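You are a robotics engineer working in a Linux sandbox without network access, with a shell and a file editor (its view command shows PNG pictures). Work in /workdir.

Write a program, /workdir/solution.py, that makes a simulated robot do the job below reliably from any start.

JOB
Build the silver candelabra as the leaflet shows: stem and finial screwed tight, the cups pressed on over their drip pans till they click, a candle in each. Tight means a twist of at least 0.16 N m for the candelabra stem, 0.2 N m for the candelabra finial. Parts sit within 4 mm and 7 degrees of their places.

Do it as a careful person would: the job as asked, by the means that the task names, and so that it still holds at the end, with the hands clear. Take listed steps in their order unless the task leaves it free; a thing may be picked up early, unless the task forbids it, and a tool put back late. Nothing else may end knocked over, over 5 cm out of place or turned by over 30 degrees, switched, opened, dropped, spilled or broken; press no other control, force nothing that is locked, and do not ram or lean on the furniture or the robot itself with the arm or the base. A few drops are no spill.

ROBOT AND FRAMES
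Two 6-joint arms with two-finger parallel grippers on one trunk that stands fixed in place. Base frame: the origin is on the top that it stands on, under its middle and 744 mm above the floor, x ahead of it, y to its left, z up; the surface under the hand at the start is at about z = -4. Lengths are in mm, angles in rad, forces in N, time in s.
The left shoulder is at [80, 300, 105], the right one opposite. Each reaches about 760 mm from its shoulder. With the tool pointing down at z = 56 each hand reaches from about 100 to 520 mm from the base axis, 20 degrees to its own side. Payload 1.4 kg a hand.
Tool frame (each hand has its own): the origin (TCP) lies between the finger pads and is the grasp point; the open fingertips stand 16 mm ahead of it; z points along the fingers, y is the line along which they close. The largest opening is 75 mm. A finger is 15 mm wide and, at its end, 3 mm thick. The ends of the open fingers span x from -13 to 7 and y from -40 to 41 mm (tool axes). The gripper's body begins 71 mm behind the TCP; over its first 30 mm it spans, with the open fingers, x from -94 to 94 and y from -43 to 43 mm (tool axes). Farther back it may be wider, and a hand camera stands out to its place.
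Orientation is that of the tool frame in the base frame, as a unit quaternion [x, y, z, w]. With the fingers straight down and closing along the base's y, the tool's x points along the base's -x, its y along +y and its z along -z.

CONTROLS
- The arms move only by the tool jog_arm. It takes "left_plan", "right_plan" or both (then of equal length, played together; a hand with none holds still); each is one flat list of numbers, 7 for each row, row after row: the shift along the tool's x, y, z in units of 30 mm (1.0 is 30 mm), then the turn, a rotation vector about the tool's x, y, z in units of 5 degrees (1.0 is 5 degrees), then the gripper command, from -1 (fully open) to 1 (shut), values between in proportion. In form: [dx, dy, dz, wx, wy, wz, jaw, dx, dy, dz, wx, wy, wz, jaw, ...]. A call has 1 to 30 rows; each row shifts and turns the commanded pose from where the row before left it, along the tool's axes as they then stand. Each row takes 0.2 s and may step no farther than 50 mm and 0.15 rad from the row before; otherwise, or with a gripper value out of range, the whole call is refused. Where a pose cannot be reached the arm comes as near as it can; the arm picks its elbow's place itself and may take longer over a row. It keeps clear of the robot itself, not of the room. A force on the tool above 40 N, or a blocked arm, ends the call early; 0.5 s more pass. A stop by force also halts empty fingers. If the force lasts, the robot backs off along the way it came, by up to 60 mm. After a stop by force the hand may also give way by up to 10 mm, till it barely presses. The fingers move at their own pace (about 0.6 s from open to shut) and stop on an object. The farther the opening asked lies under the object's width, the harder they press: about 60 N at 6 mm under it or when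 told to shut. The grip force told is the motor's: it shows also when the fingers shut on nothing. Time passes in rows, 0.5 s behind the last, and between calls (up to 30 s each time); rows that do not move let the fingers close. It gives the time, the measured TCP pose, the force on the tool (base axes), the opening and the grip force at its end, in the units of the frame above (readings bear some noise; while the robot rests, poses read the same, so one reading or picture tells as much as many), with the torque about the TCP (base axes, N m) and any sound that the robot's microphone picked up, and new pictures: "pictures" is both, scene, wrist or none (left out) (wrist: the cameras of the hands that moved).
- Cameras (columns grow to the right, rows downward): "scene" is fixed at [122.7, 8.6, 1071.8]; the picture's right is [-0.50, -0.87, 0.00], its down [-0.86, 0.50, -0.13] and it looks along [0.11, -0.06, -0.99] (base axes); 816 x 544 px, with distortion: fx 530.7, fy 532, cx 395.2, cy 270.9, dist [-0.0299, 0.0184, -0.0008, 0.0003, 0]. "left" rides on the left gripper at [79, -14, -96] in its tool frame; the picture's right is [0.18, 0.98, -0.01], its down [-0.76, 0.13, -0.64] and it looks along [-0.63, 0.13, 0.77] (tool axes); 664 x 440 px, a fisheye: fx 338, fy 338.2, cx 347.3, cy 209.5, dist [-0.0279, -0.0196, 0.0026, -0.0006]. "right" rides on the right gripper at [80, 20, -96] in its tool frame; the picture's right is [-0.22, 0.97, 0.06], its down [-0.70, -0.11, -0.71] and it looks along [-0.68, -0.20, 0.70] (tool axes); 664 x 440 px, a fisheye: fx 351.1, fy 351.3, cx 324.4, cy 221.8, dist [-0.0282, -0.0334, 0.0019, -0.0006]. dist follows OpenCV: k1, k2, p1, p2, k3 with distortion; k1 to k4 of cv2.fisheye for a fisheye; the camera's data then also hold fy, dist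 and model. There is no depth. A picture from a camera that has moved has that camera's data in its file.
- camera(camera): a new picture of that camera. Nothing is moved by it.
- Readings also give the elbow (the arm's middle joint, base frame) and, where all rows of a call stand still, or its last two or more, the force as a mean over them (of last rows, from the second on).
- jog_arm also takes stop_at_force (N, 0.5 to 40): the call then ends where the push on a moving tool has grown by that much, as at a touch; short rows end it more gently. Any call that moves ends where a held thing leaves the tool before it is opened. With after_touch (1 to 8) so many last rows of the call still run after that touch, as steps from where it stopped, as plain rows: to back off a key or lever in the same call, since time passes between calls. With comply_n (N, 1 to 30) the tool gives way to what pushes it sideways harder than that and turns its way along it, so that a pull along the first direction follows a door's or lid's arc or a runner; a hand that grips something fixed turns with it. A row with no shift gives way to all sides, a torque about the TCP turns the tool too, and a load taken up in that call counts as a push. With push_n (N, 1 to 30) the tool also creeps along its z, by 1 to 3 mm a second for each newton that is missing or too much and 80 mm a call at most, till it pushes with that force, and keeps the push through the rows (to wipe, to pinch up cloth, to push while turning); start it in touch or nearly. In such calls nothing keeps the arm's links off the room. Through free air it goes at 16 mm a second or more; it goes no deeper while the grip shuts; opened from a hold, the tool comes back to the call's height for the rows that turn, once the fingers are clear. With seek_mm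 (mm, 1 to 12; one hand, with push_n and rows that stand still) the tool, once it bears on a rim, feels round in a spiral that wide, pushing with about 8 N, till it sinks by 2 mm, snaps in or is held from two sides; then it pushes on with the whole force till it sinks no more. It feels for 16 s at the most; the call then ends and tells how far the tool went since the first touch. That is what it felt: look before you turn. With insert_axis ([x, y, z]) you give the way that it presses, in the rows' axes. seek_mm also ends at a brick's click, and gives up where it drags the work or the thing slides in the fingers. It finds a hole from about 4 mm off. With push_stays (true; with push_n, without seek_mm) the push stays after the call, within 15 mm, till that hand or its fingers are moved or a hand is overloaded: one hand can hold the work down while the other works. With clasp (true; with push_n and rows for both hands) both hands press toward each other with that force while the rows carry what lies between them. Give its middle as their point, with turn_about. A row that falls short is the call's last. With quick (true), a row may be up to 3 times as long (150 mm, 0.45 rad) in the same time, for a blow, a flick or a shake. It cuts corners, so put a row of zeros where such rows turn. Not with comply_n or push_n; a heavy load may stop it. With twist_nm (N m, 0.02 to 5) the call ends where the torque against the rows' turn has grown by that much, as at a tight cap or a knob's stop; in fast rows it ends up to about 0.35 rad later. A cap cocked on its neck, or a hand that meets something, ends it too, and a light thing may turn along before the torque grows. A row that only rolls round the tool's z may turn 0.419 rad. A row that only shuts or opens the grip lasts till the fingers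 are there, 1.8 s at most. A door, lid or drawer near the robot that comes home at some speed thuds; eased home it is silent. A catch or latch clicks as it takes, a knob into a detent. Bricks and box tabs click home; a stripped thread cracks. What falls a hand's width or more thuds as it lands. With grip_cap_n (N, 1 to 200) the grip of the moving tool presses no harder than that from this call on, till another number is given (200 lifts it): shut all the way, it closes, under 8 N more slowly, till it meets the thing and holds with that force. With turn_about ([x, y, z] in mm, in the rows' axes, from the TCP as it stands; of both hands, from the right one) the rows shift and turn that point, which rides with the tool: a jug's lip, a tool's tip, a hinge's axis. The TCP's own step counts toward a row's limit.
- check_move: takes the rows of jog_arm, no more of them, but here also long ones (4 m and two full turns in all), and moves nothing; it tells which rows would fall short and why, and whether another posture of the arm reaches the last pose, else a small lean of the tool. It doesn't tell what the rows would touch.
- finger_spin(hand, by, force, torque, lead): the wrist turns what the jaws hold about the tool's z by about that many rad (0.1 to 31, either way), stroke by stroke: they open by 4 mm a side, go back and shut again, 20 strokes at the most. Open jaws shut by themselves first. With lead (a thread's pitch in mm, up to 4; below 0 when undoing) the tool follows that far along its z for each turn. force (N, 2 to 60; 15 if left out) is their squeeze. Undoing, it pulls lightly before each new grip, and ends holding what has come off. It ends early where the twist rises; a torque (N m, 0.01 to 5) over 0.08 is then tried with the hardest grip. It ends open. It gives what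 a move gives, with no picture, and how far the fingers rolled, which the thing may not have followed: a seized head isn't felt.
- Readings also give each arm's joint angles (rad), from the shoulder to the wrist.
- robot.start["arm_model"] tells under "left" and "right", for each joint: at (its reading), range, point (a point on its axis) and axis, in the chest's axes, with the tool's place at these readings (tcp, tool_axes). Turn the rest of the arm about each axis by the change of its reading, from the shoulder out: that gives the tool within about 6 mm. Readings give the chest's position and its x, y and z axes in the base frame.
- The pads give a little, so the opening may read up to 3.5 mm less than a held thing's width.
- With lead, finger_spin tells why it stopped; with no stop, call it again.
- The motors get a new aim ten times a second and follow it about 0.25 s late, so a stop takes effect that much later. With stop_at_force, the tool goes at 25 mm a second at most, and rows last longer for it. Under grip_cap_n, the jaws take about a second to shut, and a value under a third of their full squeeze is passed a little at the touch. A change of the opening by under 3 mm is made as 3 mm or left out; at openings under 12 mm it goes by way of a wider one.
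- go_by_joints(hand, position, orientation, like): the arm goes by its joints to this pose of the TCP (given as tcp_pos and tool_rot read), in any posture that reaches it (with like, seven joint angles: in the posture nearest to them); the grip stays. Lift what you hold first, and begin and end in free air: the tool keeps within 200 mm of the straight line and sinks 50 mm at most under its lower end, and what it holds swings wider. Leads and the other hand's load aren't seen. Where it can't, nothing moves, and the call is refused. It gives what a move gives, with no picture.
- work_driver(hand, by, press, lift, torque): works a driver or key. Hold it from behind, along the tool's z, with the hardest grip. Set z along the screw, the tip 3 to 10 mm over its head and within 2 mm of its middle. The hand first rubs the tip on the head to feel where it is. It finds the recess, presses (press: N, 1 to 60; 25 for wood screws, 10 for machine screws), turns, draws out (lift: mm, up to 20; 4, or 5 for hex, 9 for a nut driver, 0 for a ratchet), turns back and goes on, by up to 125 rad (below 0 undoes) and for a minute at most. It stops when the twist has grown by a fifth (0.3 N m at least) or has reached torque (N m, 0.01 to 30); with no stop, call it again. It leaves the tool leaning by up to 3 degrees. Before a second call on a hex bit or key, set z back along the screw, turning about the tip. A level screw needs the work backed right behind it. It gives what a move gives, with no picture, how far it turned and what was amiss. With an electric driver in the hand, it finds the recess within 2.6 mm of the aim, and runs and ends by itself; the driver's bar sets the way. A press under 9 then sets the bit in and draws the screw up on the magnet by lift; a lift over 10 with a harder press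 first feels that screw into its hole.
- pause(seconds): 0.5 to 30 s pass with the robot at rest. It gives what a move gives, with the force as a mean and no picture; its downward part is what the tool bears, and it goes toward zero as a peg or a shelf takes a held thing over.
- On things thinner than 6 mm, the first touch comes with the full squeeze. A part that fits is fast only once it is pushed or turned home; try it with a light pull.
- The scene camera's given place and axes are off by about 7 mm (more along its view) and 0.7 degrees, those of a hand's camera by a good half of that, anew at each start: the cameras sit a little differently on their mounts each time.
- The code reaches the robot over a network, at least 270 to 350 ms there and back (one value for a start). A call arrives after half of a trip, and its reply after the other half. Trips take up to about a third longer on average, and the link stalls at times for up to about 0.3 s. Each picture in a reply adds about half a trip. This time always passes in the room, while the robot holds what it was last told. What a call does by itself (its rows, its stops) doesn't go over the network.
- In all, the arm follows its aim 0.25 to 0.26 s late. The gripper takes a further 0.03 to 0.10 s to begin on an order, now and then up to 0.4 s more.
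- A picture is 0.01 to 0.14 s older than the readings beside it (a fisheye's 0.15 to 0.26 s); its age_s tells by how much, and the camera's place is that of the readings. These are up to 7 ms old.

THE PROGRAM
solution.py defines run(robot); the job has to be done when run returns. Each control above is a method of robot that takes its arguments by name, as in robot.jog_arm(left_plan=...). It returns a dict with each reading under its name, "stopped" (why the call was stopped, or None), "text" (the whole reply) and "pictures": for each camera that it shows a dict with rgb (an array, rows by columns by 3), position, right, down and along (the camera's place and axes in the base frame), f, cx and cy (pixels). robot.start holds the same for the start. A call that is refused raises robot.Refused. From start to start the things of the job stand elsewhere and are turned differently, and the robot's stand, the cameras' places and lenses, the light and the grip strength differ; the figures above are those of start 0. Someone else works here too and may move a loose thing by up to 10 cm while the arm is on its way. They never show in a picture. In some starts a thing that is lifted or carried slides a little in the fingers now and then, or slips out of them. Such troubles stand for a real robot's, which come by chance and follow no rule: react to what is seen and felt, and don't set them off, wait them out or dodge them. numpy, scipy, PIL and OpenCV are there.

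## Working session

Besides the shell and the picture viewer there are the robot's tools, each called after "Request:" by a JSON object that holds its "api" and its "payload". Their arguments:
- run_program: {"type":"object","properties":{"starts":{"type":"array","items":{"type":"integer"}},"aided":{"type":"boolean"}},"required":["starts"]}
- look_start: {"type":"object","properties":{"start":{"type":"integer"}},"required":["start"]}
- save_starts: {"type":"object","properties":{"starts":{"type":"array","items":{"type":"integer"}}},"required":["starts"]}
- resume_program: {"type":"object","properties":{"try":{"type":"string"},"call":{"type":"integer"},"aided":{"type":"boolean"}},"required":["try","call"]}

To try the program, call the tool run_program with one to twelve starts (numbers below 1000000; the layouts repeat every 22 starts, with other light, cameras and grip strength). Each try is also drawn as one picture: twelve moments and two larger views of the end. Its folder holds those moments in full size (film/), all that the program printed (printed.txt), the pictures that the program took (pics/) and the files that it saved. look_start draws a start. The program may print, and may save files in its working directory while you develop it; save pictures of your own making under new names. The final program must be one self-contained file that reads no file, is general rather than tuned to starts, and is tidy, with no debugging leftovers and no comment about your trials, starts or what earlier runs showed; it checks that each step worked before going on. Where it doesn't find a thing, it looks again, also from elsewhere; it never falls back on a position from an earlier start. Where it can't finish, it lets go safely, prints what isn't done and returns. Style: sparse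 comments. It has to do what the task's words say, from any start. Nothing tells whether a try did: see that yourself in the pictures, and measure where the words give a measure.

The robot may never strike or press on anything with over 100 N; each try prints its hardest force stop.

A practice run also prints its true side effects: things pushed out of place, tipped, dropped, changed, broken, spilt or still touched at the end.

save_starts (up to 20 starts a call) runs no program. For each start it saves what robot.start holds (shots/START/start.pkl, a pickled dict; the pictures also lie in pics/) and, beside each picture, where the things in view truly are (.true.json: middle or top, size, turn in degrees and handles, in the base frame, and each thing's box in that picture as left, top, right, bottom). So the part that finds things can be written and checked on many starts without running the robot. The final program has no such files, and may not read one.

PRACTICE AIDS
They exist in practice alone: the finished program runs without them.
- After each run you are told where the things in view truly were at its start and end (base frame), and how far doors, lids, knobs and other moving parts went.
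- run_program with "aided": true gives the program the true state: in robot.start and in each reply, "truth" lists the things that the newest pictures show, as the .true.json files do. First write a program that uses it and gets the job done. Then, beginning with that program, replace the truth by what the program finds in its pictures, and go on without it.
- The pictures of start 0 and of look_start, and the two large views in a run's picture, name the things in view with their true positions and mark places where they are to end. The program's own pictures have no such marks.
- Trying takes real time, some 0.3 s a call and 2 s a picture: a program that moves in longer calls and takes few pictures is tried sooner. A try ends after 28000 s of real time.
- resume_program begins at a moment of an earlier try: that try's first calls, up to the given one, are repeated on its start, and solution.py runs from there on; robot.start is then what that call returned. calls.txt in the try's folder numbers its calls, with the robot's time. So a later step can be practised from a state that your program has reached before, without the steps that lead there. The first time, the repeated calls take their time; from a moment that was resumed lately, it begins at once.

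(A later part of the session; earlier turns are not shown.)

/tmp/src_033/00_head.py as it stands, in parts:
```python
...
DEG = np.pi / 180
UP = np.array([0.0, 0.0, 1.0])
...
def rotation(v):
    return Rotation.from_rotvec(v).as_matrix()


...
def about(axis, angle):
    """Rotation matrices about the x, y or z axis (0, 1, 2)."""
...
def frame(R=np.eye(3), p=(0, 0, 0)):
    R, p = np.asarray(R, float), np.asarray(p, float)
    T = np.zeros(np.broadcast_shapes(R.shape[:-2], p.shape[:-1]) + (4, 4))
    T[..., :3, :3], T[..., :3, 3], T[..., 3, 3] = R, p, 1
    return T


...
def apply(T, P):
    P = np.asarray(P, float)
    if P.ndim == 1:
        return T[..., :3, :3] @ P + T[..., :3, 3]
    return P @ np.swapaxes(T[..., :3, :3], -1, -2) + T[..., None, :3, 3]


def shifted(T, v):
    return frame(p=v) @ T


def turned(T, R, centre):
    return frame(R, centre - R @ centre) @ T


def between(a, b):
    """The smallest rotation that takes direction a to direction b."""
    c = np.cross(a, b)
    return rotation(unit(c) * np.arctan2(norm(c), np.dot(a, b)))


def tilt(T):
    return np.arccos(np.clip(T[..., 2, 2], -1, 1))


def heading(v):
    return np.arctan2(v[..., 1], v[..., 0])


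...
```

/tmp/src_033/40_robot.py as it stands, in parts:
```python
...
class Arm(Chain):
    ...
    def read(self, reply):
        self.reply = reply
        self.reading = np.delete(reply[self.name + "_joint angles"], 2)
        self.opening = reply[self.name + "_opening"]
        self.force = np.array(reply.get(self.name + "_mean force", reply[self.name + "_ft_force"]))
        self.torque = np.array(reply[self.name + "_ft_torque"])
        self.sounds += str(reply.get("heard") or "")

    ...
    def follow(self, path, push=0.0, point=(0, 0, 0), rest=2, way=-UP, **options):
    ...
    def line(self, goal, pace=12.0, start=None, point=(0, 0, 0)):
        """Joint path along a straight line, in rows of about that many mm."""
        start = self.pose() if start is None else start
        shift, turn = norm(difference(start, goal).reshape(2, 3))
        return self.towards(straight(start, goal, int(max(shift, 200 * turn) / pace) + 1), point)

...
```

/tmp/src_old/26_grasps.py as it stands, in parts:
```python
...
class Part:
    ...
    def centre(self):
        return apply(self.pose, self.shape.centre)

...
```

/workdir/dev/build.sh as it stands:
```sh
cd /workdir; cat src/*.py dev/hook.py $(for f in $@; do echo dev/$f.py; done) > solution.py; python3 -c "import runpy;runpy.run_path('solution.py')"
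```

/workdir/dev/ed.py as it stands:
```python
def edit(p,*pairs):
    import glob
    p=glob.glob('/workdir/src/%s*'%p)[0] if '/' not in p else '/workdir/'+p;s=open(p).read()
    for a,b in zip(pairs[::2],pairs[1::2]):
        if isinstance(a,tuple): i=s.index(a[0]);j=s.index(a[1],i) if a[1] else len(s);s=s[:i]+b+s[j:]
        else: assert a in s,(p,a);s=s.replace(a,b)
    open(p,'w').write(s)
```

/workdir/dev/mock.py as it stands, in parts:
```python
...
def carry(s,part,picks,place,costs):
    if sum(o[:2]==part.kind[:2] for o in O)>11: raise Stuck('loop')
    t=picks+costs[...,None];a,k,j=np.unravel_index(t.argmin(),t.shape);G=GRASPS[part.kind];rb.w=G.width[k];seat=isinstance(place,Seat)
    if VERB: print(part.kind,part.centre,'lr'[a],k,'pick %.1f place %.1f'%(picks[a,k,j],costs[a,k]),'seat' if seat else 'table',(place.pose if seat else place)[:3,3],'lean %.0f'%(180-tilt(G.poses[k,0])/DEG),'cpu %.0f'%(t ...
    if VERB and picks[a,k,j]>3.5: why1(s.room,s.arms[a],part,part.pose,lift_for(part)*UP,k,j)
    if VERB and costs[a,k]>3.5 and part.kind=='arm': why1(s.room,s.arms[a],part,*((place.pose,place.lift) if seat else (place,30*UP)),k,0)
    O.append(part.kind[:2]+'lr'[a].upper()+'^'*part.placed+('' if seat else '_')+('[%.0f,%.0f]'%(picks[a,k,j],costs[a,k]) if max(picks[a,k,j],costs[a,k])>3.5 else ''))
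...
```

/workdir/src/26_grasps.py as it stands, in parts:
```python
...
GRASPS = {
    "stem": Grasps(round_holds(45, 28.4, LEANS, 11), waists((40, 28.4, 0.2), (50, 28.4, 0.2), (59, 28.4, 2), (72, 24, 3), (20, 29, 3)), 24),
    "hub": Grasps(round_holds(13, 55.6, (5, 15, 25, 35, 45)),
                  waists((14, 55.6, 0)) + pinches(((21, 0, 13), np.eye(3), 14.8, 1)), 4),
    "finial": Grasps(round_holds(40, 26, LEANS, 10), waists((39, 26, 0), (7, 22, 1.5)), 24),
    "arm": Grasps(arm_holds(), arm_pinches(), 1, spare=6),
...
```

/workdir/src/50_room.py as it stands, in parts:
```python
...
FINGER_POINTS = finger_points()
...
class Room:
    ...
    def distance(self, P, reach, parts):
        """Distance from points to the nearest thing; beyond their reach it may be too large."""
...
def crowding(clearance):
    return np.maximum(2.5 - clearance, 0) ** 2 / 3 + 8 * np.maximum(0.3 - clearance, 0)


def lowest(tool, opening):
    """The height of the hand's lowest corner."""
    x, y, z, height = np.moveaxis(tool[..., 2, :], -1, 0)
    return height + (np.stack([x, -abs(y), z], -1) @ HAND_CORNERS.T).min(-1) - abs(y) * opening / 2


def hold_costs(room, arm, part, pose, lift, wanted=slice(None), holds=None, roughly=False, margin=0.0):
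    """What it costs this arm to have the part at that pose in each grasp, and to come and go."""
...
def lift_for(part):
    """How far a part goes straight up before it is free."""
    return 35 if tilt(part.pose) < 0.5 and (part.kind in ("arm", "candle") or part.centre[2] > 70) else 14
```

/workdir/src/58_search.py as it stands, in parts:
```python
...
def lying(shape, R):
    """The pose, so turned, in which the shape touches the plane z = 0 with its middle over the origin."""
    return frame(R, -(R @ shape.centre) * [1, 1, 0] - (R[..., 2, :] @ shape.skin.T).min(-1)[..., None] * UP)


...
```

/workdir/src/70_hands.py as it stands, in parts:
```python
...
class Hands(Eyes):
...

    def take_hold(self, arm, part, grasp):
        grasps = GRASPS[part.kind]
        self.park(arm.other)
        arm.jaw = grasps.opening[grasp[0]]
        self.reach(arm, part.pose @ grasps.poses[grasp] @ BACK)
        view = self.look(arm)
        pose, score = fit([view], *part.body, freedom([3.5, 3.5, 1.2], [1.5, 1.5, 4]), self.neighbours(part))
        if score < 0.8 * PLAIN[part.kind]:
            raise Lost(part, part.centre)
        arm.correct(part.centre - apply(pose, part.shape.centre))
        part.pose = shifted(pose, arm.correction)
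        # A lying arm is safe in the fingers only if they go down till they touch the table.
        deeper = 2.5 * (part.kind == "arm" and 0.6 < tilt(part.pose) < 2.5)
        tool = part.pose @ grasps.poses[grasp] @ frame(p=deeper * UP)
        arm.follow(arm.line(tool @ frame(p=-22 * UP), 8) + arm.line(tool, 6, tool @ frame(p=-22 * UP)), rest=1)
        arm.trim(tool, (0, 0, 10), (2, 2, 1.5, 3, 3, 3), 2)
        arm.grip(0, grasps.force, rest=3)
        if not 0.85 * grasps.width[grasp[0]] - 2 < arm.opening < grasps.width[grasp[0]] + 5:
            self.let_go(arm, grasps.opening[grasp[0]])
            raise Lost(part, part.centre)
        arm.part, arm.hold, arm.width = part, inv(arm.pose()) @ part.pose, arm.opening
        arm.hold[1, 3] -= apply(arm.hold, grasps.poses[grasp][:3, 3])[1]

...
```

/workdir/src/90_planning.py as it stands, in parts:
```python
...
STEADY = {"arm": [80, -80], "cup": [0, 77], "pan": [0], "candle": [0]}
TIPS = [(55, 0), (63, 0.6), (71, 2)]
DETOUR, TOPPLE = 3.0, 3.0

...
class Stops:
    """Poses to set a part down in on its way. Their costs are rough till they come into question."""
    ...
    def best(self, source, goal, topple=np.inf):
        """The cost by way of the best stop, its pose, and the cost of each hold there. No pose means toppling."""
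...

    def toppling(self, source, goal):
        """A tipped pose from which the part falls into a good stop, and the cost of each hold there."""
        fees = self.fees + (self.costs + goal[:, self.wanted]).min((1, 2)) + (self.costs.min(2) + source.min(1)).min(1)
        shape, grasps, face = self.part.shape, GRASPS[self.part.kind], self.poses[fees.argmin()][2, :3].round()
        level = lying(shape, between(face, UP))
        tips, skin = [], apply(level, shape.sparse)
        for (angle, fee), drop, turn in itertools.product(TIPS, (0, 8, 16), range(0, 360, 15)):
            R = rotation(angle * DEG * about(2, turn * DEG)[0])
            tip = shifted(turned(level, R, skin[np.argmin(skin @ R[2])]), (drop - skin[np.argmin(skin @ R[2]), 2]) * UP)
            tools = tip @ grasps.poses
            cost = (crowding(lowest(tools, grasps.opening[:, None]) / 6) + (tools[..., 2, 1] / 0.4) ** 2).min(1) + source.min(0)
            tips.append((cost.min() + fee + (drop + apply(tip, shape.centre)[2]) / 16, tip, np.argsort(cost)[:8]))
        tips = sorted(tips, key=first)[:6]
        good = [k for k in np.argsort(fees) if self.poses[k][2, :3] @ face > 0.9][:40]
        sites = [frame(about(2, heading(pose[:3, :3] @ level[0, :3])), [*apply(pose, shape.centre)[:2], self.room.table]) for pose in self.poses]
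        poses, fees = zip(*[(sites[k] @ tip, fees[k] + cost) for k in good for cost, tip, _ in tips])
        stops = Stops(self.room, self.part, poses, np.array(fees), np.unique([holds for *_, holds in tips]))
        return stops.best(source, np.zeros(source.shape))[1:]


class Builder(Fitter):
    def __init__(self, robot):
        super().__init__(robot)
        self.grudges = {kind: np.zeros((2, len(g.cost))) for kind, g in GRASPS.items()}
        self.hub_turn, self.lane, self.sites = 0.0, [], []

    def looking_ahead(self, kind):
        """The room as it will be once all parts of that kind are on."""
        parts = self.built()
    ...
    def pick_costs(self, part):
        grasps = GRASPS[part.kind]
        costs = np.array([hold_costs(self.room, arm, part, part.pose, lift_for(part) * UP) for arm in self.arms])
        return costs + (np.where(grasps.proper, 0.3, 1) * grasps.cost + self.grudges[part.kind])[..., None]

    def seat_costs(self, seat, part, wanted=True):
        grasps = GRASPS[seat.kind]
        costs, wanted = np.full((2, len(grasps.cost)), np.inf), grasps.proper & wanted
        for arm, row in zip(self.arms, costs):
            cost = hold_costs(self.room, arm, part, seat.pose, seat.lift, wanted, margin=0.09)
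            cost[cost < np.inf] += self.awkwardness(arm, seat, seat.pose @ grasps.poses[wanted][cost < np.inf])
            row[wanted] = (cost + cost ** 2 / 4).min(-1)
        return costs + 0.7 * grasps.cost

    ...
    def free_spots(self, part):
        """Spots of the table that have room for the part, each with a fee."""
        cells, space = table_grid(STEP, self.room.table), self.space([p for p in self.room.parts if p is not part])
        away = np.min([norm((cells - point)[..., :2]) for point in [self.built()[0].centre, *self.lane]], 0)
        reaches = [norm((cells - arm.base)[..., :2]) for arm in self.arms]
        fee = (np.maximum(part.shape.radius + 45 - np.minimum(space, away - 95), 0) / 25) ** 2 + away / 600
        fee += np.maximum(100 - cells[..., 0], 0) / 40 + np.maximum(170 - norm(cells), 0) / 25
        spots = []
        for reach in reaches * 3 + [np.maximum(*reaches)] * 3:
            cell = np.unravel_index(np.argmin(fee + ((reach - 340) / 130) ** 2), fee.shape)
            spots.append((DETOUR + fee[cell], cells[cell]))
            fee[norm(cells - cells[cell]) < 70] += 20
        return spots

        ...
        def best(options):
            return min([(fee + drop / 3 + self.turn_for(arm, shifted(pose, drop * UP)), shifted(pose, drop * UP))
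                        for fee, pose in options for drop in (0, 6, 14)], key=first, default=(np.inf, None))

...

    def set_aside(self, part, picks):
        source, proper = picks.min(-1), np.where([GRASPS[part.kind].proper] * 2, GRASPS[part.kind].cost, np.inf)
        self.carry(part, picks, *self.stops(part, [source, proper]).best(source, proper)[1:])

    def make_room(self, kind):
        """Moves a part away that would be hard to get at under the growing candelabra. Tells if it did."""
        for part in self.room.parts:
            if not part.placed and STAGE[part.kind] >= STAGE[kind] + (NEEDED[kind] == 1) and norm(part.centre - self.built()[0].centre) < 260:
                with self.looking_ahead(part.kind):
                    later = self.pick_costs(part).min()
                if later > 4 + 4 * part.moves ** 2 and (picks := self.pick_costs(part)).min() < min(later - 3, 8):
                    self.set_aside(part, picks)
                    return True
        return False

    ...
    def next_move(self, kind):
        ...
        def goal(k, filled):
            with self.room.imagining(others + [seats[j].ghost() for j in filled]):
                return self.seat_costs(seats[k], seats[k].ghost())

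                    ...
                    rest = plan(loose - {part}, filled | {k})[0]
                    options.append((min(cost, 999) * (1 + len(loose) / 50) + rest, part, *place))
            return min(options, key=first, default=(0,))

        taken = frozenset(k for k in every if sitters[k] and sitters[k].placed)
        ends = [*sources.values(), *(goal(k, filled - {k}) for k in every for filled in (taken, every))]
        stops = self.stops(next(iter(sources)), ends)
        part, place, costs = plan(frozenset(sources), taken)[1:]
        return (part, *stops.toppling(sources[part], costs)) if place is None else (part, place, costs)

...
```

```bash
cd /workdir && export OMP_NUM_THREADS=1 && cat > /tmp/e7.py <<'EOF'
exec(open('/workdir/dev/ed.py').read())
edit('90',"TIPS = [(55, 0), (63, 0.6), (71, 2)]\n","",
("    def toppling(self, source, goal):","class Builder"),'''    def toppling(self, source, goal):
        """Like best, for a tipped pose from which the part falls into a good stop."""
        fees = self.fees + (self.costs + goal[:, self.wanted]).min((1, 2)) + (self.costs.min(2) + source.min(1)).min(1)
        shape, grasps, face = self.part.shape, GRASPS[self.part.kind], self.poses[fees.argmin()][2, :3].round()
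        level = lying(shape, between(face, UP))
        tips, skin = [], apply(level, shape.sparse)
        for (angle, fee), drop, turn in itertools.product(((56, 0), (64, 0.3), (71, 1)), (0, 8, 16), range(0, 360, 15)):
            R = rotation(angle * DEG * about(2, turn * DEG)[0])
            corner = skin[np.argmin(skin @ R[2])]
            tip = shifted(turned(level, R, corner), (drop - corner[2]) * UP)
            tools, fee = tip @ grasps.poses, fee + (drop + apply(tip, shape.centre)[2]) / 20
            cost = crowding(lowest(tools, grasps.opening[:, None]) / 6) + 4 * tools[..., 2, 1] ** 2 + 2 * (1 + tools[..., 2, 2]) ** 3
            cost = cost.min(1) + source.min(0)
            tips.append((cost.min() + fee, fee, tip, np.argsort(cost)[:8]))
        tips = sorted(tips, key=first)[:8]
        good = [k for k in np.argsort(fees) if self.poses[k][2, :3] @ face > 0.9][:30]
        sites = [frame(about(2, heading(pose[:3, :3] @ level[0, :3])), [*apply(pose, shape.centre)[:2], self.room.table])
                 for pose in self.poses]
        poses, fees = zip(*[(sites[k] @ tip, fees[k] + fee) for k in good for _, fee, tip, _ in tips])
        stops = Stops(self.room, self.part, poses, np.array(fees), np.unique([holds for *_, holds in tips]))
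        return stops.best(source, np.zeros(source.shape))


''',
"        return (part, *stops.toppling(sources[part], costs)) if place is None else (part, place, costs)",
'''        if place is None:
            source = sources[part]
            place, costs = min((stops.toppling(source + only, costs) for only in ([[0], [99]], [[99], [0]])), key=first)[1:]
            if (source + costs).min() > source.min() + 6 + 10 * part.moves:
                place, costs = self.aside(part, source)
        return part, place, costs''',
("    def set_aside(self, part, picks):","    def make_room"),'''    def aside(self, part, source):
        """A free spot where the part is easy to get at, and the cost of each hold there."""
        proper = np.where([GRASPS[part.kind].proper] * 2, GRASPS[part.kind].cost, np.inf)
        return self.stops(part, [source, proper]).best(source, proper)[1:]

    def set_aside(self, part, picks):
        self.carry(part, picks, *self.aside(part, picks.min(-1)))

''',
"+ away / 600\n","+ (away / 450) ** 2\n",
("        grasps = GRASPS[part.kind]\n        costs = np.array([hold_costs","    def seat_costs"),'''        grasps, racked = GRASPS[part.kind], part.kind == "arm" and tilt(part.pose) < 0.3 and part.centre[2] < 70
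        lift = (130 if racked else lift_for(part)) * UP
        costs = np.array([hold_costs(self.room, arm, part, part.pose, lift) for arm in self.arms])
        return costs + (np.where(grasps.proper, 0.3, 1 + 3 * racked) * grasps.cost + self.grudges[part.kind])[..., None]

''')
edit('70',("        # A lying arm is safe","        arm.follow(arm.line(tool @ frame(p=-22"),'''        tool = part.pose @ grasps.poses[grasp]
        if part.kind == "arm":
            tool = self.deepest(tool, arm.jaw)
''',
"    def take_hold(",'''    def deepest(self, tool, opening):
        """A thin part is safe in the fingers only if they go on till they touch what it lies on."""
        finger = FINGER_POINTS + [0, opening / 2, 0]
        tools = tool @ frame(p=np.arange(0, 4, 0.5)[:, None] * UP)
        gap = self.room.distance(apply(tools, np.vstack([finger, finger * [1, -1, 1]])), 10, self.room.parts + self.room.fixtures)
        return tool @ frame(p=(1.5 + 0.5 * np.cumprod(gap.min(1) > 0.2).sum()) * UP)

    def take_hold(''')
EOF
python3 /tmp/e7.py; sh dev/build.sh xt; (timeout 560 python3 dev/mock.py 4 15 20 > /tmp/a.txt 2>&1 & timeout 560 python3 dev/mock.py 6 18 16 > /tmp/b.txt 2>&1; wait); cat /tmp/a.txt /tmp/b.txt | cut -c1-400
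```

```text
4 cpu137 t1167 stR r170 huR fiL_ fiR r135 arL arL_ T71 arL arL_ T71 arL arL paR paR paR paR cuR p31 cuR p62 cuR_ cuL p53 cuR_ cuR p56 caR caR caR caR
15 cpu124 t1238 stR_ stR r170 huR fiL_ fiR r135 arL_ arL arR arR_[9,0] arL arL_ arR[1,4] paR paR paR paR cuR p67 cuR p53 cuR p61 cuR_ cuR p54 caR caR caR caR
20 cpu161 t1295 stR r100 drag[ 402. -301.   19.] r170 huR_ huR fiR r135 arR_ arR arR_ T71 arR arR_[9,0] T71 arR arR[1,4] paR paR paR paR cuR p51 cuR p80 cuR p80 cuR_ cuR p55 caR caR caR caR
6 cpu113 t1242 stR r170 huR fiL_[5,0] fiL r135 arR arL_ T64 arR arR_ T71 arR_ arL arR[1,8] paR paR paR paR cuR p51 cuR p67 cuR p68 cuR_ cuR p51 caR caR caR caR
18 cpu185 t1209 stR r170 drag[ 341. -205.   25.] r170 huR fiL_ fiR r135 arL arL arR arR paR paR paR paR cuR p63 cuR p58 cuR_ cuR p56 cuR_ cuR p53 caR caR caR caR
16 cpu148 t1296 stR r170 huR fiR r135 arR arR_ arR_ arL_ arL_ T71 arR arR_ T71 arL arR[1,4] paR paR paR paR cuR p63 cuR p80 cuR_ cuR p51 cuR_ cuR p72 caR caR caR caR
```

```bash
cd /workdir && wc -l src/*.py dev/xr.py dev/hook.py && cat dev/xr.py && cat dev/build.sh
```

```text
   112 src/00_head.py
    71 src/10_arm.py
   156 src/20_shapes.py
    39 src/25_parts.py
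   100 src/26_grasps.py
   113 src/28_view.py
   108 src/30_fit.py
   172 src/40_robot.py
   223 src/50_room.py
   109 src/55_calibration.py
   203 src/56_ground.py
   177 src/58_search.py
   305 src/70_hands.py
   421 src/80_joining.py
   409 src/90_planning.py
     8 dev/xr.py
   128 dev/hook.py
  2854 total
RESUME='027_start2/s0986.pkl';SEE=1
STOP=lambda k,B:Spy.fails>=4 or Spy.now>4200 or sum(p.kind=='cup' and (p.fast or p.presses>1) for p in B.built())>=3
_b=Builder.build
def build(s):
    a=min((p for p in s.built() if p.kind=='arm'),key=lambda p:norm(p.pose[:3,3]-[324,-116,140]))
    gone=[a,*s.resting_on(a)];s.room.parts=[p for p in s.room.parts if p not in gone]
    NEEDED.update(arm=3,pan=3);_b(s)
Builder.build=build
cd /workdir; cat src/*.py dev/hook.py $(for f in $@; do echo dev/$f.py; done) > solution.py; python3 -c "import runpy;runpy.run_path('solution.py')"
```

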